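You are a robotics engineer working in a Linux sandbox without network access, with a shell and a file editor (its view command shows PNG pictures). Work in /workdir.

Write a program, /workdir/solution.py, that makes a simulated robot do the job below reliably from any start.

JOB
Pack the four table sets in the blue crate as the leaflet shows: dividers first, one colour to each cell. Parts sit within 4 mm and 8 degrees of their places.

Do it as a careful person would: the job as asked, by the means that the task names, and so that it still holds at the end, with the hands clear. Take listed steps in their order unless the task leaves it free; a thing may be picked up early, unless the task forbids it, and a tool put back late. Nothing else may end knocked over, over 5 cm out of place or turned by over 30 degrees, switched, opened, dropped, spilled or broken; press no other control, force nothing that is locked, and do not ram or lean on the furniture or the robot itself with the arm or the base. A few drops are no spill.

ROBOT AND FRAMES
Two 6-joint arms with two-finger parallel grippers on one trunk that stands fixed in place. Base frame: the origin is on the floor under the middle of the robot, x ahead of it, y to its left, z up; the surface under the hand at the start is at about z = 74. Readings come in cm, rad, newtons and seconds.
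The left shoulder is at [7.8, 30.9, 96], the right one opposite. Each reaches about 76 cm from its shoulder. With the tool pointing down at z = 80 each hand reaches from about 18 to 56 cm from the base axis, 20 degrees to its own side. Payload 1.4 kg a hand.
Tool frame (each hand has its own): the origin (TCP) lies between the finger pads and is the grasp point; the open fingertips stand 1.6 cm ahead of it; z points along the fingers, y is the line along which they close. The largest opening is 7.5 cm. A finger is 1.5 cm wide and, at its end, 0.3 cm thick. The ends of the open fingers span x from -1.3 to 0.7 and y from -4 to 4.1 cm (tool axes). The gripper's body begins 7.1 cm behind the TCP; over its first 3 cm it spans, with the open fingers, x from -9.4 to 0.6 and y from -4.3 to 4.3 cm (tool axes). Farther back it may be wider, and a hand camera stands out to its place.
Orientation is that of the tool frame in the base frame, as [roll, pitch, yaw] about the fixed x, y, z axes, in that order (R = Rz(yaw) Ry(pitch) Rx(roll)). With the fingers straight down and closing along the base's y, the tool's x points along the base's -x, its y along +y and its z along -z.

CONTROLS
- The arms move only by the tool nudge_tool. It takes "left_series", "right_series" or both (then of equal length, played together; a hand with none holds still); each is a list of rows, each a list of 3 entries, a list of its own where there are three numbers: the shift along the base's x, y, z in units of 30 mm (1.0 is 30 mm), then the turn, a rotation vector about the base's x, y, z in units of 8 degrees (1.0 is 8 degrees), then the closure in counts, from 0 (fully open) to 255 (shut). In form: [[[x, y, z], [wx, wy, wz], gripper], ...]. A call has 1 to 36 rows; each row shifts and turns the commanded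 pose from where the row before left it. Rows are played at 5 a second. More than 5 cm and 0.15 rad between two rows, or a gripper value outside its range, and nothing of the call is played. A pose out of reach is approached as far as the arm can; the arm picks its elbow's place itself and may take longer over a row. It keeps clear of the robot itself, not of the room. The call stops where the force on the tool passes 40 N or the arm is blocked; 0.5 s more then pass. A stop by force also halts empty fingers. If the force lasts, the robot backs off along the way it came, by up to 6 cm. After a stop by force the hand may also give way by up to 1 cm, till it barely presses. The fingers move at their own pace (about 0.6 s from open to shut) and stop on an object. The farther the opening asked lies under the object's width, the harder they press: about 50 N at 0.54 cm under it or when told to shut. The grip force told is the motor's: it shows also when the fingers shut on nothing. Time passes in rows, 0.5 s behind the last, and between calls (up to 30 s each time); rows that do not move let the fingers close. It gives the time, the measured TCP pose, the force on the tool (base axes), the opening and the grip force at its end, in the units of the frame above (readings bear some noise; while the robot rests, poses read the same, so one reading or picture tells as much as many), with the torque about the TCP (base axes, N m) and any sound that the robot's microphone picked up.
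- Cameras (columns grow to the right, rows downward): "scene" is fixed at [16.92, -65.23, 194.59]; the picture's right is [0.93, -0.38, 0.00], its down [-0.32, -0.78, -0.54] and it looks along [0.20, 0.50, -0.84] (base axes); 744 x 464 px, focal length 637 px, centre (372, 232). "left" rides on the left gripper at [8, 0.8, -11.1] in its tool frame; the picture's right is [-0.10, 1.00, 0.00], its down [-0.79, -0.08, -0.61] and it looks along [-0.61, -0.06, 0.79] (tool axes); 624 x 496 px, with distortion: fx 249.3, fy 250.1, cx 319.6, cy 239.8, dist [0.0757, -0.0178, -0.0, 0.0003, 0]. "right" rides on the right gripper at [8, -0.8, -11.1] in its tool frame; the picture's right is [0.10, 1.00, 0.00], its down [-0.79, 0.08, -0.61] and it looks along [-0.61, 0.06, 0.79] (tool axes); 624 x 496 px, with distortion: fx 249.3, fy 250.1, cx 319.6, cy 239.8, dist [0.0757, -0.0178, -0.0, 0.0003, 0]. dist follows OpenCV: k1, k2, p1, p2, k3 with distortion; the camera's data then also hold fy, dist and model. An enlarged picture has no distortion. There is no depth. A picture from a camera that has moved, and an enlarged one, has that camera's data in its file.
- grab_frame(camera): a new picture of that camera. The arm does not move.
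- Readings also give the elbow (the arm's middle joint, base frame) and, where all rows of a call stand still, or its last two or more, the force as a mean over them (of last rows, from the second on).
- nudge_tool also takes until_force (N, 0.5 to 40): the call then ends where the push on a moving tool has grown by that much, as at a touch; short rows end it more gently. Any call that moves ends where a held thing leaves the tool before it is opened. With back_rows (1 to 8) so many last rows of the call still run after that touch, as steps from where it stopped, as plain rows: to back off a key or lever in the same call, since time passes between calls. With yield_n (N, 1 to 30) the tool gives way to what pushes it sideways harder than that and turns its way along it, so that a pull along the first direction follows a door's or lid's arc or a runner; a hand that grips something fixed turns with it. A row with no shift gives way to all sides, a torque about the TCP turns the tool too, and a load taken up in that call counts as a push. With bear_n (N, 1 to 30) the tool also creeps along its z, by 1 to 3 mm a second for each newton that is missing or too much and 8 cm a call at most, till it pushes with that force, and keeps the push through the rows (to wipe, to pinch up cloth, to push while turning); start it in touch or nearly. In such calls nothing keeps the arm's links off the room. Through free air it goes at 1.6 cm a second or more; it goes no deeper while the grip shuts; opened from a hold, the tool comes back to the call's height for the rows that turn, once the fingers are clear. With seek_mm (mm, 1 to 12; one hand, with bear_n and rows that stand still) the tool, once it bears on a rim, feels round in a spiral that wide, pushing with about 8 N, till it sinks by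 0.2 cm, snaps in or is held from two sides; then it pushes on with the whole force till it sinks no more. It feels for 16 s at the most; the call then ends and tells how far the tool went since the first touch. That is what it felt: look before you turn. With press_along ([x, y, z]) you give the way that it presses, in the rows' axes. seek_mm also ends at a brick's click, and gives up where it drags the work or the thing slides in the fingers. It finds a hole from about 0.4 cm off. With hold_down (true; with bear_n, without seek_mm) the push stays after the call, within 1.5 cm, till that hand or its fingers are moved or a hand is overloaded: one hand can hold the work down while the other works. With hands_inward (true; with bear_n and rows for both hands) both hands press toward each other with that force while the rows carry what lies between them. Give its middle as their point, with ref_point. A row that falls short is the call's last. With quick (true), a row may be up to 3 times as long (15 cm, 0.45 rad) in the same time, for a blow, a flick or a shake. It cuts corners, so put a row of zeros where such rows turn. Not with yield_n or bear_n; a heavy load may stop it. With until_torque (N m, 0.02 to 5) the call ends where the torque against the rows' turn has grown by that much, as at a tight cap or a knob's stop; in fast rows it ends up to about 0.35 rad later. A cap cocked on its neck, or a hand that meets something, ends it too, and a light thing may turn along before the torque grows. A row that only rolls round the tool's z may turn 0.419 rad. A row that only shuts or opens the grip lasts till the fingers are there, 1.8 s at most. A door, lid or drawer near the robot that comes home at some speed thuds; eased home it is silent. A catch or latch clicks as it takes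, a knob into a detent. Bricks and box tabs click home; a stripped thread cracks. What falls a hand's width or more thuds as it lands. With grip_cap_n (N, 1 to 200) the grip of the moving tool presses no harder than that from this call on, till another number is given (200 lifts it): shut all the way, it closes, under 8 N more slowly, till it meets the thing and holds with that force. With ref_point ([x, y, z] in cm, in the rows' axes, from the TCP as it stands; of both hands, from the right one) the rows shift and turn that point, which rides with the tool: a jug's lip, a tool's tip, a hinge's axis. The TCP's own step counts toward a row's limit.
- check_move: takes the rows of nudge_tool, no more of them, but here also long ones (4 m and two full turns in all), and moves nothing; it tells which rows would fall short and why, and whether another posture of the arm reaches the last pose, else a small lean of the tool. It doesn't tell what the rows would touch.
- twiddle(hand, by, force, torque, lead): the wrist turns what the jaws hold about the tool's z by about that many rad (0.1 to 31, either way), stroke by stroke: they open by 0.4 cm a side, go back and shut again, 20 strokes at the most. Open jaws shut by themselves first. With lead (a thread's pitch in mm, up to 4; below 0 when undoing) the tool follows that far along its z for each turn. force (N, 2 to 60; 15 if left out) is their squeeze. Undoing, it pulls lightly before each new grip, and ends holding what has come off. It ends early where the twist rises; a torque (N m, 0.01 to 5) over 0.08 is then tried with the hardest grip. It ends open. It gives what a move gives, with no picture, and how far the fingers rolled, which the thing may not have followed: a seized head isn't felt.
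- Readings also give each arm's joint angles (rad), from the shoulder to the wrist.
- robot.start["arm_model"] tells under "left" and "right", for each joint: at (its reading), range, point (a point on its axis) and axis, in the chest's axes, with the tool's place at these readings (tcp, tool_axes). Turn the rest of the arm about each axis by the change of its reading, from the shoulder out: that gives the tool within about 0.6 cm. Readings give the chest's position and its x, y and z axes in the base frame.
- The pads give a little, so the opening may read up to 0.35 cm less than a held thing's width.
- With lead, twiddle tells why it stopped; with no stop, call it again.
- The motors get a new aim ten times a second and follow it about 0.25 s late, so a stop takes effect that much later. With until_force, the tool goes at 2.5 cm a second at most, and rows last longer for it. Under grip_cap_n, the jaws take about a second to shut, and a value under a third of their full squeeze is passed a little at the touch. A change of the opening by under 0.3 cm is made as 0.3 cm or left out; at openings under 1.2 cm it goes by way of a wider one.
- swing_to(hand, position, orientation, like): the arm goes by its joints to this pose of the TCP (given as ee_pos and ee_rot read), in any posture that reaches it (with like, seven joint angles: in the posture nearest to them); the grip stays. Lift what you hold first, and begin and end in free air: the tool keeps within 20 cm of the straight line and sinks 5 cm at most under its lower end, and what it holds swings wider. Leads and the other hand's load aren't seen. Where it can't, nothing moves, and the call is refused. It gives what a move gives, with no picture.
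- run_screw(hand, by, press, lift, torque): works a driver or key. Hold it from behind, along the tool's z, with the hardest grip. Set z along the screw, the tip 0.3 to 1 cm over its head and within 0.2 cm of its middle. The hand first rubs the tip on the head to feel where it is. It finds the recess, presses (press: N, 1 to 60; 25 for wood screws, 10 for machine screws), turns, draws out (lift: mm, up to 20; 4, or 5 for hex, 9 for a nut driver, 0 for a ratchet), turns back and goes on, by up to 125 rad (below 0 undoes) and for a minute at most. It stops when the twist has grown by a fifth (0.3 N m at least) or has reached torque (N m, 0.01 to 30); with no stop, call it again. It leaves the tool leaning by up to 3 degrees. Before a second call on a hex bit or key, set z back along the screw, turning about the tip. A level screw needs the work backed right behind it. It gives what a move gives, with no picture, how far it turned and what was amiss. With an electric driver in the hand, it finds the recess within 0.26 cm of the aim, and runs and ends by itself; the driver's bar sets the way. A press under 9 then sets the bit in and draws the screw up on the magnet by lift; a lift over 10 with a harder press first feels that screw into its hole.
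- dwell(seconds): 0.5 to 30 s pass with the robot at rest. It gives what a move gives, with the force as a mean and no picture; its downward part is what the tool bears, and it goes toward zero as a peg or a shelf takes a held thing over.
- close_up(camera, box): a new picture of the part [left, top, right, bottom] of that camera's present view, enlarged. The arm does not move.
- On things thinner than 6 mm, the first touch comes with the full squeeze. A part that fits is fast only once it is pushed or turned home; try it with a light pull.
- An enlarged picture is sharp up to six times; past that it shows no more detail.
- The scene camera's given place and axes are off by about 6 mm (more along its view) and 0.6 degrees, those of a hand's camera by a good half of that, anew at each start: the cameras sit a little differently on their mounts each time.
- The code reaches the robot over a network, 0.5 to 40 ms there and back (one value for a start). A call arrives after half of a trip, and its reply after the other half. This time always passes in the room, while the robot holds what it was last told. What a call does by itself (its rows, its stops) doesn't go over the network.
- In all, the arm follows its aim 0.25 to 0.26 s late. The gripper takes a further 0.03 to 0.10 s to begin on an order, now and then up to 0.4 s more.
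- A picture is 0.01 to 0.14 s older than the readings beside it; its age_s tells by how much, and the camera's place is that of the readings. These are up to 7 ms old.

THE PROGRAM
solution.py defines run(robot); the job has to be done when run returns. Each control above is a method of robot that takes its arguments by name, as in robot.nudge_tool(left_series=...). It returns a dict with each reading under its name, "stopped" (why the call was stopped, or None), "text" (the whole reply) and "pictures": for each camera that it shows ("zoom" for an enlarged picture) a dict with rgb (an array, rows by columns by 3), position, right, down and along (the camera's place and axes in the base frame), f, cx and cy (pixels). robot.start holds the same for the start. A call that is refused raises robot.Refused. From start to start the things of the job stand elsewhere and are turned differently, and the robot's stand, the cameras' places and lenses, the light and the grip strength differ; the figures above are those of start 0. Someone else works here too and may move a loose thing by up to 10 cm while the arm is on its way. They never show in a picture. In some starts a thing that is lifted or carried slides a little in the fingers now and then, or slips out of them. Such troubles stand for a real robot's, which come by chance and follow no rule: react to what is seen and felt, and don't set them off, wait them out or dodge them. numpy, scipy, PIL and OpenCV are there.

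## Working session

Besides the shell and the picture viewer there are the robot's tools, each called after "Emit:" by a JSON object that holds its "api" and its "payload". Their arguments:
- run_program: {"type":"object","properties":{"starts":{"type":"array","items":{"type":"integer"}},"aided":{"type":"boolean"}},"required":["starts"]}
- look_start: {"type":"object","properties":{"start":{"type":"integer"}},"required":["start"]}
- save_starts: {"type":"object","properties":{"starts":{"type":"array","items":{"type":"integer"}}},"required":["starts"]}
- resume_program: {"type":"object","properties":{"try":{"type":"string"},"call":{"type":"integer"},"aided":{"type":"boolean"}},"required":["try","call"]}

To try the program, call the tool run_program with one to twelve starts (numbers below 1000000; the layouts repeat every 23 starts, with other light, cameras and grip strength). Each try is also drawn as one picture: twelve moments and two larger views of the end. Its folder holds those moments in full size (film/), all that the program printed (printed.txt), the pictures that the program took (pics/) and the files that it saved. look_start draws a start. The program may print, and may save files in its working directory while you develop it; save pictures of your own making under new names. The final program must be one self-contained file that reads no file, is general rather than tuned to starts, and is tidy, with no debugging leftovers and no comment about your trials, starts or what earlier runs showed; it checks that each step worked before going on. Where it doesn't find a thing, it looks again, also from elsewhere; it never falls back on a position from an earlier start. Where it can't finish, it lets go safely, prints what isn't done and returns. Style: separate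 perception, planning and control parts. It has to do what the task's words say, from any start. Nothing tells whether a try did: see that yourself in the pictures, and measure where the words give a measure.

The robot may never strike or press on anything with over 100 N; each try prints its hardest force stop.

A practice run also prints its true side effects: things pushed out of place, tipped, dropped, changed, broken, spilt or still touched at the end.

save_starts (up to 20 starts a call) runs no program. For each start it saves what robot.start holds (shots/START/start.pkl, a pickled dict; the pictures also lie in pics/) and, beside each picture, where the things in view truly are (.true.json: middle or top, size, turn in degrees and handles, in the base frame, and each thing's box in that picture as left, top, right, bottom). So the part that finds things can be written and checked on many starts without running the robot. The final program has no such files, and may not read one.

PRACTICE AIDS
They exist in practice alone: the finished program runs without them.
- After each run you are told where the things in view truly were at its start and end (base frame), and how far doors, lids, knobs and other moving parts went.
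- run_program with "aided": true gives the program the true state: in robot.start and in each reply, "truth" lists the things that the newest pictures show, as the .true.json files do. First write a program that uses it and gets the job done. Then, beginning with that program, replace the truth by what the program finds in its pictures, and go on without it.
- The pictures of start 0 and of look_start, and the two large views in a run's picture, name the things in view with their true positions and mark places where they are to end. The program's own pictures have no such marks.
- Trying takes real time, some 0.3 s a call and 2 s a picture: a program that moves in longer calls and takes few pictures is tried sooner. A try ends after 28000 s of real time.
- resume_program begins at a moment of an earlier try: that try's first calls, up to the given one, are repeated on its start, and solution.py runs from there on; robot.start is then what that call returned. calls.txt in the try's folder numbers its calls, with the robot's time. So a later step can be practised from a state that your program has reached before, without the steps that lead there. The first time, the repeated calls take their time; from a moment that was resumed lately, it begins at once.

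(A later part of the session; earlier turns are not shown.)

```bash
cd /workdir; cat src/e_planning.py
```

```text
# ======================================================================================================
# PLANNING
# ======================================================================================================

LIFT, CRUISING_Z = 6.5, TABLE_Z + 17.5
FINGERS_DOWN = turn('y', math.pi)
FINGER_APEX, FINGER_WEDGE = np.array([FINGER_FRONT, 0, 2.73]), 41.4 * DEG

# ------------------------------------------------------------------------------------------------------
# The leaflet: where each part belongs, in the crate's axes
# ------------------------------------------------------------------------------------------------------

ALLOWED_DISTANCE, ALLOWED_ANGLE = 0.4, 8 * DEG
CELL_COLOURS = {(1, 1): 'green', (1, -1): 'white', (-1, 1): 'white', (-1, -1): 'green'}
FOOT_HEIGHTS = {'dish': Crate.FLOOR, 'bowl': Crate.FLOOR + 0.5, 'cup': Crate.FLOOR + 1.3}


class Place(Frame):
    def __init__(self, crate, kind, colour, local):
        super().__init__(local, crate)
        self.kind, self.colour, self.attempts = kind, colour, 0


def leaflet_steps(crate):
    """The places to be filled, step by step."""
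    steps = [[Place(crate, 'divider', 'yellow', shift(z=Crate.FLOOR) @ turn('z', 90 * DEG))],
             [Place(crate, 'divider', 'red', shift(z=Crate.FLOOR))]]
    for kind, height in FOOT_HEIGHTS.items():
        steps.append([Place(crate, kind, colour, shift(x * Crate.CELL, y * Crate.CELL, height))
                      for (x, y), colour in CELL_COLOURS.items()])
    steps.append([Place(crate, 'spoon', colour,
                        shift(x * Crate.POCKET, y * Crate.POCKET, Crate.FLOOR) @ turn('z', math.atan2(y, x)))
                  for (x, y), colour in CELL_COLOURS.items()])
    return steps


def symmetries(thing):
    """The turns about its z that leave a thing looking the same."""
    count = 24 if thing.round else 2 if thing.kind == 'divider' else 1
    return [turn('z', 2 * math.pi * k / count) for k in range(count)]


def misfit(thing, place):
    """How far a thing is off a place, as a share of what the job allows."""
    offset = inverse(place.pose) @ thing.pose
    distance = np.linalg.norm(apply(offset, thing.shape.middle) - thing.shape.middle)
    angle = min(np.linalg.norm(rotation_vector(offset @ spin)) for spin in symmetries(thing))
    return max(distance / ALLOWED_DISTANCE, (tilt_of(offset) if thing.round else angle) / ALLOWED_ANGLE)


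# ------------------------------------------------------------------------------------------------------
# Grasps
# ------------------------------------------------------------------------------------------------------

# The tool's pose in a part's axes as the fingers close and once they have squared the part; from how far they come;
# the gap that they come and leave with; how much less than the best the grasp is liked for taking the part and for
# setting it down; and how the part stands in its place when it is let go.
Grasp = namedtuple('Grasp', 'closing holding standoff entry_gap exit_gap take_cost set_cost release',
                   defaults=[np.eye(4)])
FLIPS = np.eye(4), turn('z', math.pi)


def degrees(*values):
    return np.array(values) * DEG


def pinch(depth, tilt):
    """The tool reaching down over an edge that runs along x, tilted along the edge toward its camera."""
    apex_depth = depth + 1.33 * math.cos(tilt - 24 * DEG)
    sideways = apex_depth * (math.tan(tilt) + math.tan(tilt - FINGER_WEDGE)) / 2
    return shift(sideways, 0, -apex_depth) @ FINGERS_DOWN @ turn('y', -tilt) @ shift(*-FINGER_APEX)


def tilt_cost(tilt):
    return ((tilt - 8 * DEG) / (30 * DEG)) ** 2


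def divider_grasps():
    """Pinches of the top edge. Where the arm can't stand upright, the fingers close on the strip at a lean."""
    for offset, tilt, lean in itertools.product((2.5, -2.5, -5, -7.5, -10), degrees(8, 22, 35, 45),
                                                degrees(*np.arange(-25, 26, 2.5))):
        depth = 1.9 if abs(lean) < 12 * DEG else 1.4
        closing = (shift(offset, 0, 4.2 - depth) @ turn('x', lean) @ shift(0, depth * math.sin(lean) / 2, depth)
                   @ pinch(depth, tilt))
        yield Grasp(closing, shift(offset, 0, 4.2) @ pinch(depth, tilt), 4, 2.2 + abs(lean), 1.8,
                    tilt_cost(tilt) / 3 + (offset / 15) ** 2 + (lean / (6 * DEG)) ** 2,
                    1.5 * tilt_cost(tilt) + (offset / 7) ** 2)


def spoon_grasps():
    """Pinches of the head, between its hollow and its back or from edge to edge."""
    for tilt, flip in itertools.product(degrees(-10, 5, 20, 33, 43, 52, 62), FLIPS):
        reach = flip @ FINGERS_DOWN @ turn('y', -tilt)
        pose = shift(0.39, 0, 10.2) @ turn('y', 2.6 * DEG) @ turn('z', 90 * DEG) @ reach @ shift(0.9, 0, 0.9)
        yield Grasp(pose, pose, 6.5, 4.0, 3.6, 0, tilt_cost(tilt))
        pose = shift(-0.1, 0, 10.2) @ reach @ shift(0.7, 0, 0)
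        yield Grasp(pose, pose, 5.5, 6.8, 6.4, 1.8, tilt_cost(tilt))


def cup_grasps(shape):
    for tilt in degrees(0, 12, 24, 35, 44, 50, 55):
        pose = shift(z=shape.rim_z) @ pinch(1.3, tilt)
        yield Grasp(pose, pose, 4, FULL_GAP, 6.8, tilt_cost(tilt) / 2, tilt_cost(tilt) ** 2)


def wall_grasps(shape, flare, depth, raises):
    """Pinches of a flared wall. The fingers may need their side of the vessel raised to have room in a cell."""
    rim, foot = shift(0, shape.rim_radius, shape.rim_z), shift(y=-shape.wall[0, 0])
    for tilt, flip, upright, raised in itertools.product(degrees(5, 20, 32), FLIPS, (0, 0.4, 0.8), raises):
        closing, holding = (rim @ turn('x', -lean) @ flip @ pinch(depth, tilt) for lean in ((1 - upright) * flare, flare))
        yield Grasp(closing, holding, 4, 1.9, 2.3 if raised else 1.5, upright + upright ** 2,
                    tilt_cost(tilt) + (raised - raises[0]) / (10 * DEG), foot @ turn('x', raised) @ inverse(foot))


GRASPS = {'divider': list(divider_grasps()), 'spoon': list(spoon_grasps()), 'cup': list(cup_grasps(SHAPES['cup'])),
          'bowl': list(wall_grasps(SHAPES['bowl'], 14 * DEG, 1.7, degrees(0))),
          'dish': list(wall_grasps(SHAPES['dish'], 33 * DEG, 1.1, degrees(15, 22)))}


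# ------------------------------------------------------------------------------------------------------
# Free space
# ------------------------------------------------------------------------------------------------------

class Obstacles:
    """Points to keep clear of, above the table."""

    def __init__(self, bodies, clouds=()):
        self.points = np.concatenate([apply(pose, shape.cloud) for pose, shape in bodies] + list(clouds))
        self.tree = KDTree(self.points)

    def clearance(self, bodies, limit=2.0):
        """The least distance of (pose, shape) pairs from everything, up to a limit."""
        for pose, shape in bodies:
            limit = min(limit, (shape.corners @ pose[2, :3]).min() + pose[2, 3] - TRAY_Z)
            near = self.tree.query_ball_point(apply(pose, shape.middle), shape.radius + max(limit, 0))
            if near and limit > 0:
                points = apply(inverse(pose), self.points[near])
                limit = min(solid.distance(points, limit) for solid in shape.solids)
        return limit

    def arm_clearance(self, hand, q, gap, load=None, limit=2.0):
        """The clearance of an arm, also from its own base, and of the thing that it holds."""
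        bodies = hand.bodies(q, gap)
        if load is not None:
            bodies.insert(0, (bodies[2][0] @ load.local, load.shape))
        corners = np.concatenate([apply(pose, shape.corners) for pose, shape in bodies[:-3]]) - arm_base(hand.name)
        return self.clearance(bodies, min(limit, np.hypot(corners[:, 0], corners[:, 1]).min() - 10))


def surroundings_of(world, ignored=(), arms=()):
    """The things, the robot's shelf, the leaflet that leans back behind the crate, and some arms as they stand."""
    clouds = [box(np.arange(SHELF[0][1], 12, -1), np.arange(*SHELF[1]), np.linspace(*SHELF[2], 5))]
    if world.crate is not None:
        y, z = np.meshgrid(np.arange(-24, 24.1), np.arange(36.0))
        foot = world.crate.pose[0, 3] + Crate.HALF + 1
        foot = min(foot + 4, max([foot] + [apply(thing.pose, thing.shape.corners)[:, 0].max()
                                           for thing in world.things if thing.parent is None]))
        clouds.append(np.stack([foot + 0.3 * z, world.crate.pose[1, 3] + y, TABLE_Z + z], axis=2).reshape(-1, 3))
    return Obstacles([(thing.pose, thing.shape) for thing in world.things if thing not in ignored]
                     + [body for hand in arms for body in hand.bodies(hand.reading, hand.gap)], clouds)


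def plan_path(hand, surroundings, goal, gap, load=None):
    """Joint readings that lead to a goal, arching up and drawing in no more than it takes to keep clear."""
    start = hand.reading
    shares = np.linspace(0, 1, 3 + int(max(abs(goal - start) * (50, 45, 35, 25, 18, 16)) / 1.5))
    wanted = 0.9 * min(surroundings.arm_clearance(hand, q, gap, load) for q in (start, goal))
    wanted = wanted + (1.8 - wanted) * ramp(np.minimum(shares, 1 - shares) * len(shares), 1, 5)
    arch = np.sin(ramp(np.minimum(shares, 1 - shares), 0, 0.25) * math.pi / 2)
    best = -math.inf, None
    for rise, fold in ((0, 0), (0.06, 0), (0.12, 0), (0.2, 0), (0.08, 0.3), (0.12, -0.3), (0.2, 0.3), (0.35, 0),
                       (0.35, -0.3), (0.35, 0.4), (0.2, 0.7), (0.5, 0.7)):
        detour = np.array([0, -rise - fold / 2, fold, rise - fold / 2, 0, 0])
        path = np.clip(start + shares[:, None] * (goal - start) + arch[:, None] * detour, JOINT_LOW, JOINT_HIGH)
        spare = 0.0
        for q, distance in zip(path[1:-1], wanted[1:-1]):
            spare = min(spare, surroundings.arm_clearance(hand, q, gap, load) - distance)
            if spare <= best[0]:
                break
        if spare > best[0]:
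            best = spare, path
        if spare >= 0:
            break
    return best[1]


# ------------------------------------------------------------------------------------------------------
# Routes: from where a part is to where it belongs
# ------------------------------------------------------------------------------------------------------

# A grasp as one hand applies it somewhere, with the tool's pose in the room.
Hold = namedtuple('Hold', 'cost hand grasp tool', defaults=[None] * 3)
# The holds with which a part is taken and then set down at a stop. With different hands, it is handed over.
Route = namedtuple('Route', 'cost take put stop', defaults=[None] * 3)
# A handover: the pose of the giver's tool in the room, that of the taker's on the part, and the taker's next hold.
Meeting = namedtuple('Meeting', 'giving taking put')
NO_HOLD, NO_ROUTE = Hold(math.inf), Route(math.inf)
REGRIP_COST = 2.0
MEETING_POSES = [shift(37, 0, CRUISING_Z) @ turn('z', yaw) @ turn('x', lean) for yaw, lean
                 in itertools.product(degrees(*range(0, 360, 18)), degrees(0, -20, 20, -45, 45, -70, 70))]


def by_cost(options):
    return sorted((option for option in options if option[0] < math.inf), key=lambda option: option[0])


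def way_out(tool):
    """The direction in which fingers leave a part: as near to straight up as the plane between them allows."""
    return unit(Z - tool[2, 1] * tool[:3, 1])


def way_up(thing, tool):
    """The direction in which a part is drawn from its place."""
    return way_out(tool) if thing.kind == 'divider' else Z


def posture_cost(hand, tool, approaches):
    """How awkward a tool pose and the ways to it are; infinite if impossible. A straight arm can't be aimed well."""
    room, elbow = 1.0, math.pi
    for approach in (0 * Z, *approaches):
        q = hand.reading_for(moved(tool, approach))
        room, elbow = min(room, joint_room(q)), min(elbow, q[2])
        if room < 0.035:
            return math.inf
    return 1.5 * ramp(room, 0.3, 0.035) ** 2 + 10 * ramp(elbow, 0.95, 0.4) ** 2


class Router:
    """Plans how one thing gets from where it is to a goal."""

    def __init__(self, world, thing):
        self.hands, self.thing, self.spins = list(world.hands.values()), thing, symmetries(thing)
        self.surroundings = surroundings_of(world, [thing])
        self.grasps = sorted(GRASPS[thing.kind], key=lambda grasp: grasp.take_cost + grasp.set_cost)

    def best_route(self, goal, rests):
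        """The route to a goal, or to one of some rests if it pays to get a new grasp there."""
        best = self.direct(self.thing, goal)
        for rest in rests if best.cost > 2 * REGRIP_COST else ():
            limit = min(best.cost, 50) - REGRIP_COST
            first = self.direct(self.thing, rest, 0.1, Route(limit))
            second = self.direct(rest, goal, 1.0, Route(limit - first.cost))
            if second.take:
                best = first._replace(cost=first.cost + second.cost + REGRIP_COST)
        return self.from_hand_to_hand(goal, best) if self.thing.kind == 'divider' else best

    def direct(self, start, goal, care=1.0, best=NO_ROUTE):
        """The best route with one grasp, if it beats the best so far; care tells how much accuracy matters."""
        for grasp, hand in itertools.product(self.grasps, self.hands):
            if grasp.take_cost + care * grasp.set_cost < best.cost:
                take = self.taking(hand, grasp, start)
                if take.cost + care * grasp.set_cost < best.cost:
                    put = self.setting(hand, grasp, goal, care)
                    if take.cost + put.cost < best.cost:
                        best = Route(take.cost + put.cost, take, put, goal)
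        return best

    def from_hand_to_hand(self, goal, best):
        """The best route with a handover, if it beats the best so far."""
        for giver, taker in itertools.permutations(self.hands):
            takes = by_cost(self.taking(giver, grasp, self.thing) for grasp in self.grasps
                            if grasp.take_cost + REGRIP_COST < best.cost)
            puts = self.receivable(taker, goal) if takes else []
            for take in takes:
                meeting = self.meeting(giver, take.grasp.holding,
                                       [put for put in puts if take.cost + put.cost + REGRIP_COST < best.cost])
                if meeting:
                    best = Route(take.cost + meeting.put.cost + REGRIP_COST, take, meeting.put, goal)
        return best

    def taking(self, hand, grasp, start):
        if start is self.thing and start.holder:
            held = hand is start.holder and grasp is start.grasp
            return Hold(grasp.take_cost, hand, grasp, hand.pose) if held else NO_HOLD
        pose = start.slack_pose if start is self.thing else start.pose
        tools = [pose @ spin @ grasp.closing for spin in self.spins]
        return self.best_hold(hand, grasp, tools, grasp.entry_gap, grasp.take_cost)

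    def setting(self, hand, grasp, goal, care=1.0):
        tools = [goal.pose @ spin @ grasp.release @ grasp.holding for spin in self.spins]
        return self.best_hold(hand, grasp, tools, grasp.exit_gap, care * grasp.set_cost)

    def best_hold(self, hand, grasp, tools, gap, grasp_cost):
        """The best of several tool poses, by posture and by clearance."""
        best, clear = NO_HOLD, self.surroundings.clearance
        ways = [(LIFT * way_up(self.thing, tool), grasp.standoff * way_out(tool)) for tool in tools]
        for cost, tool in by_cost((posture_cost(hand, tool, way), tool) for tool, way in zip(tools, ways)):
            if cost + grasp_cost >= best.cost:
                break
            bodies = hand.bodies(hand.reading_for(tool), gap)
            clearance = min(clear(bodies[:2], 1.0), clear(bodies[2:]) / 2 - 0.15)
            cost += grasp_cost + 3 * ramp(clearance, 0.8, 0.0) ** 2
            if clearance > 0.02 and cost < best.cost:
                best = Hold(cost, hand, grasp, tool)
        return best

    def receivable(self, taker, goal):
        """The holds at a goal whose grasps suit a thing that the other hand holds fast."""
        return by_cost(self.setting(taker, grasp, goal) for grasp in self.grasps
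                       if np.allclose(grasp.closing, grasp.holding))

    def meeting(self, giver, holding, puts):
        """The handover for the first of some holds that allows one; holding is the giver's pose on the thing."""
        given = Obstacles(giver.head(shift(z=200) @ holding, 2.0))
        for put, spin in itertools.product(puts, self.spins):
            grips = {giver: holding, put.hand: spin @ put.grasp.holding}
            if given.clearance(put.hand.head(shift(z=200) @ grips[put.hand], put.grasp.entry_gap), 4.0) < 3.5:
                continue
            for _, pose in by_cost((self.meeting_cost(pose, grips), pose) for pose in MEETING_POSES):
                one, other = (hand.bodies(hand.reading_for(pose @ grip), 2.0) for hand, grip in grips.items())
                if min(Obstacles(one).clearance(other, 4.0), self.surroundings.clearance(one + other, 4.0)) > 3:
                    return Meeting(pose @ holding, grips[put.hand], put)
        return None

    @staticmethod
    def meeting_cost(pose, grips):
        cost = 0.3 * tilt_of(pose)
        for hand, grip in grips.items():
            if cost < math.inf:
                cost += posture_cost(hand, pose @ grip, [LIFT * way_out(pose @ grip)])
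        return cost


Errand = namedtuple('Errand', 'thing place route')


def share_out(world, things, places, rests):
    """Shares like things out among their places. One that is at a place already stays there."""
    costs, errands = np.zeros((len(things), len(places))), {}
    for (i, thing), (j, place) in itertools.product(enumerate(things), enumerate(places)):
        errands[i, j] = Errand(thing, place, Router(world, thing).best_route(place, rests))
        there = np.linalg.norm((thing.pose - place.pose)[:2, 3]) < 4
        costs[i, j] = min(30, errands[i, j].route.cost) - 20 * there
    return [errands[pair] for pair in zip(*linear_sum_assignment(costs))]


# ------------------------------------------------------------------------------------------------------
# Postures to look from
# ------------------------------------------------------------------------------------------------------

# The line of sight that passes clear of the fingers, as the z axis of a frame on the tool.
SIGHT = shift(8.0, 0, -11.1) @ turn('y', -14 * DEG)


def folded(outward):
    return np.array([-outward * DEG, -0.25, 1.95, 0.95, math.pi / 2, 0])


def lookouts():
    """Drawn-in postures from which the hands' cameras scan the table, for as long as nothing on it is known."""
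    return [(name, folded(outward))
            for name, outward in (('left', -20), ('left', 0), ('left', -45), ('right', -40), ('left', 25), ('right', -10))]


@functools.cache
def high_postures(name):
    """A stock of postures high above the table, each with the frame of its line of sight."""
    postures = RANDOM.uniform((-1.3, -0.5, 0.7, 0.3, 0.5, -1.8), (1.1, 0.9, 2.3, 1.33, 2.65, 1.8), (25000, 6))
    tools = np.array([tool_at(name, q) for q in postures])
    high = tools[:, 2, 3] > CRUISING_Z
    return postures[high], tools[high] @ SIGHT


def sight_postures(hand, target, distances, aside):
    """Readings at which a hand's camera has a target at most an angle aside, each with the camera's place."""
    postures, eyes = high_postures(hand.name)
    seen = np.einsum('nji,nj->ni', eyes[:, :3, :3], target - eyes[:, :3, 3])
    facing = (abs(unit(seen)[:, :2]) < np.sin([5 * DEG, aside])).all(axis=1)
    facing &= (distances[0] < seen[:, 2]) & (seen[:, 2] < distances[1])
    return [(q - hand.excess(q), eye[:3, 3]) for q, eye in zip(postures[facing], eyes[facing])]


def viewpoint(hand, surroundings, target, used):
    """A posture from which a hand's camera sees a target: steeply, and unlike the used ones."""
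    def cost(option):
        q, eye = option
        novelty = min([np.linalg.norm((q - other) * (1.5, 1, 1, 1, 1, 0.5)) for other in used] + [1.0])
        return 0.4 / (novelty + 0.01) - 2.5 * unit(eye - target)[2] + 0.1 * np.linalg.norm(q - hand.reading)

    options = sorted(sight_postures(hand, target, (29, 42), 14 * DEG), key=cost)
    return next((q for q, _ in options if surroundings.arm_clearance(hand, q, FULL_GAP, limit=4) > 3.5), None)


def watching_posture(world, hand, worker, postures, target):
    """A posture from which a hand watches a target, clear of the other arm on its way through some postures.

    It should look across the worker's own line of sight, past the worker, and not block the scene camera's view."""
    way = [q for start, end in zip([worker.reading] + postures, postures) for q in np.linspace(start, end, 5)]
    busy = Obstacles([body for q in way for body in worker.bodies(q, FULL_GAP)[2:]])
    surroundings = surroundings_of(world)
    probes, across = target + np.vstack([0 * Z, 3.5 * circle(6)]), tool_at(worker.name, postures[-1])[:3, 1]

    def hidden(eye, arm, q):
        return behind(probes - eye, triangles_from(shift(*eye), arm.bodies(q, FULL_GAP)[2:]), 0).mean()

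    def view_cost(q, eye):
        sight = unit(eye - target)
        return (np.linalg.norm(eye - target) / 50 - sight[2] + ramp(abs(sight @ across), 0.45, 0)
                + 2 * hidden(eye, worker, postures[-1]) + 0.15 * np.linalg.norm(q - hand.reading)
                + 0.4 * (q is not hand.reading))

    options = sight_postures(hand, target, (36, 65), 25 * DEG)
    if (abs(unit(apply(inverse(hand.pose @ SIGHT), target)) - Z) < (0.2, 0.55, 0.2)).all():
        options.append((hand.reading, (hand.pose @ SIGHT)[:3, 3]))
    best = math.inf, folded(70)
    for cost, q in sorted(((view_cost(*option), option[0]) for option in options), key=lambda option: option[0]):
        if cost < best[0] and surroundings.arm_clearance(hand, q, FULL_GAP, limit=4) > 3:
            room = busy.clearance(hand.bodies(q, FULL_GAP), 13)
            cost += ramp(room, 13, 7) + 0.7 * hidden(world.cameras['scene'].pose[:3, 3], hand, q)
            if room > 7 and cost < best[0]:
                best = cost, q
    return best[1]
```

```bash
cd /workdir; cat src/g_task.py
```

```text
# ======================================================================================================
# TASK
# ======================================================================================================

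class Scout:
    """Takes the arms through free air, and keeps the world up to date with what their cameras see."""

    def __init__(self, world, rig):
        self.world, self.rig = world, rig
        self.used = {name: [] for name in HANDS}
        self.clues, self.crate_known = [], False

    def travel(self, hand, q, gap=FULL_GAP):
        """Takes an arm to joint readings; empty fingers take a gap on the way."""
        load = self.world.load_of(hand)
        if not load:
            self.rig.set_gap(hand, gap)
        surroundings = surroundings_of(self.world, [load], [self.world.other(hand)])
        self.rig.fly(hand, plan_path(hand, surroundings, q, hand.gap if load else max(gap, hand.gap), load))

    def park(self, hand, outward=60):
        if np.linalg.norm(hand.reading - folded(outward)) > 0.1:
            self.travel(hand, folded(outward))

    def make_room(self, worker, tools, target):
        """Has the other arm stand clear of a worker's way through some tool poses, with its camera on a target."""
        watcher = self.world.other(worker)
        q = watching_posture(self.world, watcher, worker, [worker.reading_for(tool) for tool in tools], target)
        if q is not watcher.reading:
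            self.travel(watcher, q)

    def look(self, cameras, subject=None, target=None, radius=17.0):
        """Takes pictures and updates all that they show. Gives them, and whether the subject was found."""
        world = self.world
        views = [self.rig.picture(camera, subject.middle if subject else target, radius) for camera in cameras]
        if world.observe(views, world.crate) is False:
            matched, shown = world.agreement(views, world.crate)
            if matched < 0.45 * (shown - 20):
                self.crate_known = False
                raise Setback('the crate is not where it was')
        for thing, view in itertools.product(world.things, views):
            if thing not in (subject, world.crate):
                world.take_in(view, thing)
        return views, subject and world.observe(views, subject)

    def confirm(self, thing, *camera_sets):
        """Looks at a thing until it is seen. If it never is, it counts as lost."""
        if not any(self.look(cameras, thing)[1] for cameras in camera_sets):
            self.lose(thing)
            raise Setback(f'the {thing} is not where it was')

    def lose(self, thing):
        self.clues.insert(0, thing.middle)
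        self.world.things.remove(thing)

    def find_crate(self):
        for name, q in lookouts():
            hand = self.world.hands[name]
            self.park(self.world.other(hand), 20)
            self.travel(hand, q)
            self.crate_known = self.world.discover_crate(self.rig.picture(name))
            if self.crate_known:
                return
        raise Setback('the crate was not found')

    def scan(self, name, spots):
        """Views of spots on the table, each from a new posture of a hand, and one by the scene camera.

        Each comes with its camera's pose relative to the crate, which outlasts later corrections."""
        world, hand, records = self.world, self.world.hands[name], []
        self.park(world.other(hand))
        for spot in spots:
            q = viewpoint(hand, surroundings_of(world), spot, self.used[name])
            if q is not None:
                self.used[name].append(q)
                self.travel(hand, q)
                view, = self.look([name])[0]
                world.see_jaws(view)
                records.append((view, inverse(world.crate.pose) @ view.pose))
        view, = self.look(['scene'], target=np.mean(spots, axis=0) + 3 * Z, radius=20)[0]
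        return records + [(view, inverse(world.crate.pose) @ view.pose)]

    def discover(self, records, wanted):
        for view, local in records:
            view.pose = self.world.crate.pose @ local
        self.world.discover([view for view, _ in records], wanted)

    def survey(self, wanted):
        """Learns each arm's errors from views of the crate, and finds the parts beside it."""
        crate, records = self.world.crate, []
        for name, side in SIDE.items():
            self.scan(name, [crate.pose[:3, 3]] * 3)
            records += self.scan(name, crate.pose[:3, 3] + SURVEY_SPOTS * (1, side, 1))
        self.discover(records, wanted)

    def search(self, wanted):
        """Looks for missing parts: where they were last seen, near their like, and then all over the table."""
        world = self.world
        centres = self.clues + [thing.middle for kind, _ in world.missing(wanted) for thing in world.of_kind(kind)]
        centres += [world.crate.middle + y * Y for y in (-35, 35, 0)]
        self.clues = []
        for area in apart(np.array([shift(x, y, TABLE_Z) for x, y, _ in centres]), 12, 6):
            if world.missing(wanted):
                self.discover(self.scan('left' if area[1, 3] > 0 else 'right', apply(area, 4 * circle(3))), wanted)


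SURVEY_SPOTS = np.array([(0, 20, 0), (6, 32, 0), (-8, 38, 0), (0, 44, 0)])
CAMERAS = ('scene',) + HANDS


class Handler:
    """Takes parts and sets them down."""

    def __init__(self, world, rig, scout):
        self.world, self.rig, self.scout = world, rig, scout
        self.vacated = []

    def pick(self, thing, hold):
        """Takes a thing from where it stands, or from the other hand."""
        hand, grasp, rig, giver = hold.hand, hold.grasp, self.rig, thing.holder
        reach, way = inverse(thing.slack_pose) @ hold.tool, way_out(hold.tool)
        self.scout.travel(hand, hand.reading_for(moved(hold.tool, grasp.standoff * way)), grasp.entry_gap)
        if giver:
            self.scout.look(HANDS, thing)
        else:
            self.scout.confirm(thing, [hand.name], CAMERAS)
        tool = thing.slack_pose @ reach
        rig.line(hand, moved(tool, (grasp.standoff - 1) * way), moved(tool, 0.4 * way))
        rig.expect(hand, hand.reading_for(tool), 1.3)
        self.scout.look([hand.name] + ['scene'] * (not thing.round), thing)
        tool = thing.slack_pose @ reach
        rig.aim(hand, [Z], np.eye(4), apply(tool, [Z]), (0.1, 0.1, 0.1))
        rig.lower(hand, Z, apply(tool, Z)[2], 0.12)
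        rig.expect(hand, hand.reading_for(tool), 0.7)
        rig.grip(hand, 0)
        if hand.empty:
            raise Setback(f'the fingers missed the {thing}')
        if giver:
            given = thing.grasp
            rig.grip(giver, given.exit_gap)
            self.attach(thing, hold, reach)
            rig.withdraw(giver, given.standoff + 1)
        else:
            self.attach(thing, hold, reach)
            rig.line(hand, moved(tool, LIFT * way_up(thing, tool)))

    def attach(self, thing, hold, reach):
        """Believes a thing to be held from now on, squared by the fingers; reach is where the tool was to be on it."""
        hand, thing.grasp = hold.hand, hold.grasp
        miss = twist_between(hand.pose, thing.pose @ reach)
        held = from_twist(miss * (1, 0, 1, 0, 1, 0)) @ inverse(hold.grasp.holding)
        if thing.parent is None:
            self.vacated.append((thing.kind, self.world.tracker.leave_behind(thing)))
        self.world.put(thing, hand.pose @ held, held_spread(thing, held), hand)

    def check_hold(self, thing, cameras):
        """Sees how a thing now sits in the fingers. True if the pictures tell it."""
        if thing.holder.empty:
            raise Setback(f'the {thing} has left the fingers')
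        return self.scout.look(cameras, thing, radius=13 if thing.kind == 'spoon' else 17)[1]

    def hand_over(self, thing, goal):
        """Passes a thing to the other hand. Gives the hold with which that one will set it down at a goal."""
        giver, taker = thing.holder, self.world.other(thing.holder)
        self.check_hold(thing, [giver.name, 'scene'])
        router = Router(self.world, thing)
        meeting = router.meeting(giver, inverse(thing.local), router.receivable(taker, goal))
        if meeting is None:
            raise Setback(f'the {thing} cannot be handed over')
        self.scout.make_room(giver, [meeting.giving], meeting.giving[:3, 3])
        self.scout.travel(giver, giver.reading_for(meeting.giving))
        self.check_hold(thing, HANDS)
        self.pick(thing, meeting.put._replace(tool=thing.pose @ meeting.taking))
        self.scout.make_room(taker, [meeting.put.tool], goal.pose[:3, 3] + 4 * Z)
        return meeting.put

    def put_down(self, thing, goal, hold):
        hand, grasp = hold.hand, hold.grasp
        seat = min((Frame(spin @ grasp.release, goal) for spin in symmetries(thing)),
                   key=lambda seat: np.linalg.norm(twist_between(tool_for(thing, seat.pose), hold.tool)[3:]))
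        self.scout.travel(hand, hand.reading_for(tool_for(thing, seat.pose, LIFT)))
        self.check_hold(thing, [hand.name] if thing.round else HANDS)
        {'divider': self.insert_divider, 'spoon': self.insert_spoon}.get(thing.kind, self.set_vessel)(thing, seat)
        self.rig.grip(hand, grasp.exit_gap)
        pose = seat.pose @ inverse(grasp.release)
        self.world.put(thing, pose, resting_spread(pose, *SETTLING[thing.kind]), goal.parent)
        self.rig.withdraw(hand, grasp.standoff + 0.5)
        self.scout.confirm(thing, HANDS, CAMERAS)

    def dip(self, thing, seat, points, targets, tolerances, depth):
        """Aims points of a held thing at targets in a seat's axes, and lowers the first by a depth past its target."""
        held = apply(thing.local, points)
        self.rig.aim(thing.holder, held, seat.pose, np.array(targets), tolerances)
        self.rig.lower(thing.holder, held[0], apply(seat.pose, targets[0])[2] - depth, 0.2 + 0.2 * depth)

    def insert_divider(self, thing, seat):
        """Dips the near end into its slot, sets it against the wall, and lets the far end down into its own slot."""
        hand, rim = thing.holder, Crate.HEIGHT - Crate.FLOOR
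        toward = np.sign(seat.pose[:3, 0] @ (arm_base(hand.name) - seat.pose[:3, 3]))
        ends = np.array([12.7 * toward * X, -12.7 * toward * X])

        def hold_ends_at(near, far, past):
            slanted = seat.pose @ shift(past * toward) @ turn('y', toward * (far - near) / 25.4)
            self.rig.line(hand, tool_for(thing, slanted, (near + far) / 2), stride=0.7)

        def depths_in_slots():
            self.check_hold(thing, CAMERAS)
            return [(rim - z) * (abs(y) < 0.4) for _, y, z in apply(inverse(seat.pose) @ thing.pose, ends)]

        near_depth = 0
        for aside in (0, 0, 0, 0.15, -0.15, 0):
            if near_depth < 0.3:
                hold_ends_at(rim + 0.5, rim + 2.3, -0.2)
                self.check_hold(thing, CAMERAS)
                self.dip(thing, seat, ends, ends + (-0.2 * toward, aside, rim),
                         [(0.12, 0.045, 0.1), (9, 0.12, 99)], 0.8)
                near_depth, _ = depths_in_slots()
            if near_depth >= 0.3:
                hold_ends_at(rim - 1.0, rim + 0.6, 0.1)
                for height, leeway, depth in ((0.25, 0.1, 0), (0.1, 0.05, 1.0)):
                    self.dip(thing, seat, ends[::-1], ends[::-1] + [(0.1 * toward, aside, rim + height), 2.7 * Z],
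                             [(0.15, leeway, 0.1), (9, 0.15, 99)], depth)
                hold_ends_at(-0.5, -0.5, 0)
                near_depth, far_depth = depths_in_slots()
                if min(near_depth, far_depth) > rim - 1.0:
                    return
        raise Setback(f'the {thing} does not go into its slots')

    def insert_spoon(self, thing, seat):
        hand, rim = thing.holder, Crate.POCKET_TOP - Crate.FLOOR
        for x, y in ((0, 0), (0, 0), (0.25, 0), (-0.25, 0), (0, 0.25), (0, -0.25)):
            self.rig.line(hand, tool_for(thing, seat.pose, rim + 0.7))
            self.check_hold(thing, CAMERAS)
            self.dip(thing, seat, [0 * Z], [(x, y, rim)], (0.06, 0.06, 0.1), 0.9)
            if (inverse(seat.pose) @ thing.pose)[2, 3] < rim - 0.45:
                self.rig.line(hand, tool_for(thing, seat.pose, 1.8), tool_for(thing, seat.pose), stride=0.7)
                if self.check_hold(thing, HANDS) and np.linalg.norm((thing.pose - seat.pose)[:2, 3]) < 0.6:
                    return
        raise Setback(f'the {thing} does not go into its pocket')

    def set_vessel(self, thing, seat):
        self.rig.line(thing.holder, tool_for(thing, seat.pose, 5.5), tool_for(thing, seat.pose, 0.8))
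        self.check_hold(thing, CAMERAS)
        self.dip(thing, seat, [0 * Z], [0 * Z], (0.08, 0.08, 0.1), 0.03)

    def get_clear(self):
        """Takes both hands into free air after a setback, and forgets a thing that has left the fingers."""
        self.rig.call('dwell', seconds=1.0)
        for hand in self.world.hands.values():
            load = self.world.load_of(hand)
            if load and hand.empty:
                self.scout.lose(load)
            elif not load and hand.grip_force > 10:
                self.rig.grip(hand, min(FULL_GAP, hand.gap + 1.5))
            if hand.pose[2, 3] < CRUISING_Z - 2:
                self.rig.line(hand, moved(hand.pose, LIFT * (Z if load else way_out(hand.pose))))


def tool_for(thing, pose, height=0.0):
    """The tool's pose that holds a thing at some height above a pose."""
    return moved(pose @ inverse(thing.local), height * Z)


class Packer:
    """Works through the leaflet until every place is seen to be filled."""
    ATTEMPTS = 6

    def __init__(self, robot):
        self.world = World(robot.start)
        self.rig = Rig(robot, self.world)
        self.scout = Scout(self.world, self.rig)
        self.handler = Handler(self.world, self.rig, self.scout)
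        self.steps, self.latest = [], None

    @property
    def places(self):
        return [place for step in self.steps for place in step]

    @property
    def wanted(self):
        return Counter((place.kind, place.colour) for place in self.places)

    def attempt(self, action, *arguments):
        """Runs an action. After a setback, says so and gets the hands clear. True if it worked."""
        try:
            action(*arguments)
            return True
        except Setback as setback:
            print(f'Setback: {setback}.')
        for _ in range(3):
            with contextlib.suppress(Setback):
                self.handler.get_clear()
                break
        return False

    def occupant(self, place):
        """The thing that sits well enough in a place. The one just set down has to leave a margin."""
        limit = 0.7 if place is self.latest and place.attempts < 3 and place.kind in ('bowl', 'cup') else 1.0
        return next((thing for thing in self.world.of_kind(place.kind, place.colour)
                     if not thing.holder and misfit(thing, place) < limit), None)

    def open_places(self):
        """The empty places of the first step that has any."""
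        return next(filter(None, ([place for place in step if not self.occupant(place)] for step in self.steps)), [])

    def choose(self, places):
        """The next errand: for a thing in hand or misplaced first, and else the hardest new one that can be done."""
        packed, kind, errands = [self.occupant(place) for place in self.places], places[0].kind, []
        for colour in dict.fromkeys(place.colour for place in places):
            errands += share_out(self.world, [thing for thing in self.world.of_kind(kind, colour) if thing not in packed],
                                 [place for place in places if place.colour == colour], self.rests_for(kind))
        return max((errand for errand in errands if errand.route.take), default=None, key=lambda errand: (
            bool(errand.thing.holder), bool(errand.thing.parent), -errand.place.attempts,
            errand.route.stop is not errand.place, errand.route.cost))

    def rests_for(self, kind):
        """The free places where a thing of some kind can stand for a while."""
        def free(rests, others, distance):
            return [rest for rest in rests if all(np.linalg.norm((rest.pose - other.pose)[:2, 3]) > distance
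                                                  for other in others if not other.holder)]

        places = free([place for place in self.places if place.kind == kind], self.world.of_kind(kind), 4)
        if kind == 'spoon':
            return [Frame(place.local @ flip, place.parent) for place in places for flip in FLIPS]
        spots = free([rest for left, rest in self.handler.vacated if left in ('dish', 'bowl')], self.world.things, 10)
        return {'divider': [], 'dish': spots}.get(kind, spots + places)

    def carry(self, thing, route):
        _, take, put, stop = route
        self.scout.make_room(take.hand, [hold.tool for hold in (take, put) if hold.hand is take.hand],
                             stop.pose[:3, 3] + 4 * Z)
        if not thing.holder:
            self.handler.pick(thing, take)
        if put.hand is not take.hand:
            put = self.handler.hand_over(thing, stop)
        self.handler.put_down(thing, stop, put)

    def fill_one(self, places):
        if not self.scout.crate_known:
            self.scout.find_crate()
        missing = self.world.missing(self.wanted)
        if any(missing[place.kind, place.colour] for place in places):
            self.scout.search(self.wanted)
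        thing, self.latest, route = self.choose(places) or (None, places[0], None)
        self.latest.attempts += 1
        if thing is None:
            raise Setback(f'no {places[0].colour} {places[0].kind} is within reach')
        self.carry(thing, route)
        if route.stop is not self.latest and (route := Router(self.world, thing).best_route(self.latest, [])).take:
            self.carry(thing, route)

    def get_bearings(self):
        for name in HANDS:
            self.world.see_jaws(self.rig.picture(name))
        self.scout.find_crate()
        self.steps = leaflet_steps(self.world.crate)
        self.scout.survey(self.wanted)
        self.scout.search(self.wanted)

    def stand_back(self):
        for hand in sorted(self.world.hands.values(), key=lambda hand: -hand.pose[2, 3]):
            self.scout.park(hand, 20)

    def pack(self):
        if not any(self.attempt(self.get_bearings) for _ in range(3)):
            print('Nothing is packed: the crate was not found.')
            return
        while (places := self.open_places()) and max(place.attempts for place in places) < self.ATTEMPTS:
            self.attempt(self.fill_one, places)
        self.attempt(self.stand_back)
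        left = [f'{place.colour} {place.kind}' for place in self.places if not self.occupant(place)]
        print('Not packed: ' + ', '.join(left) + '.' if left else 'All parts are packed.')


def run(robot):
    Packer(robot).pack()
```

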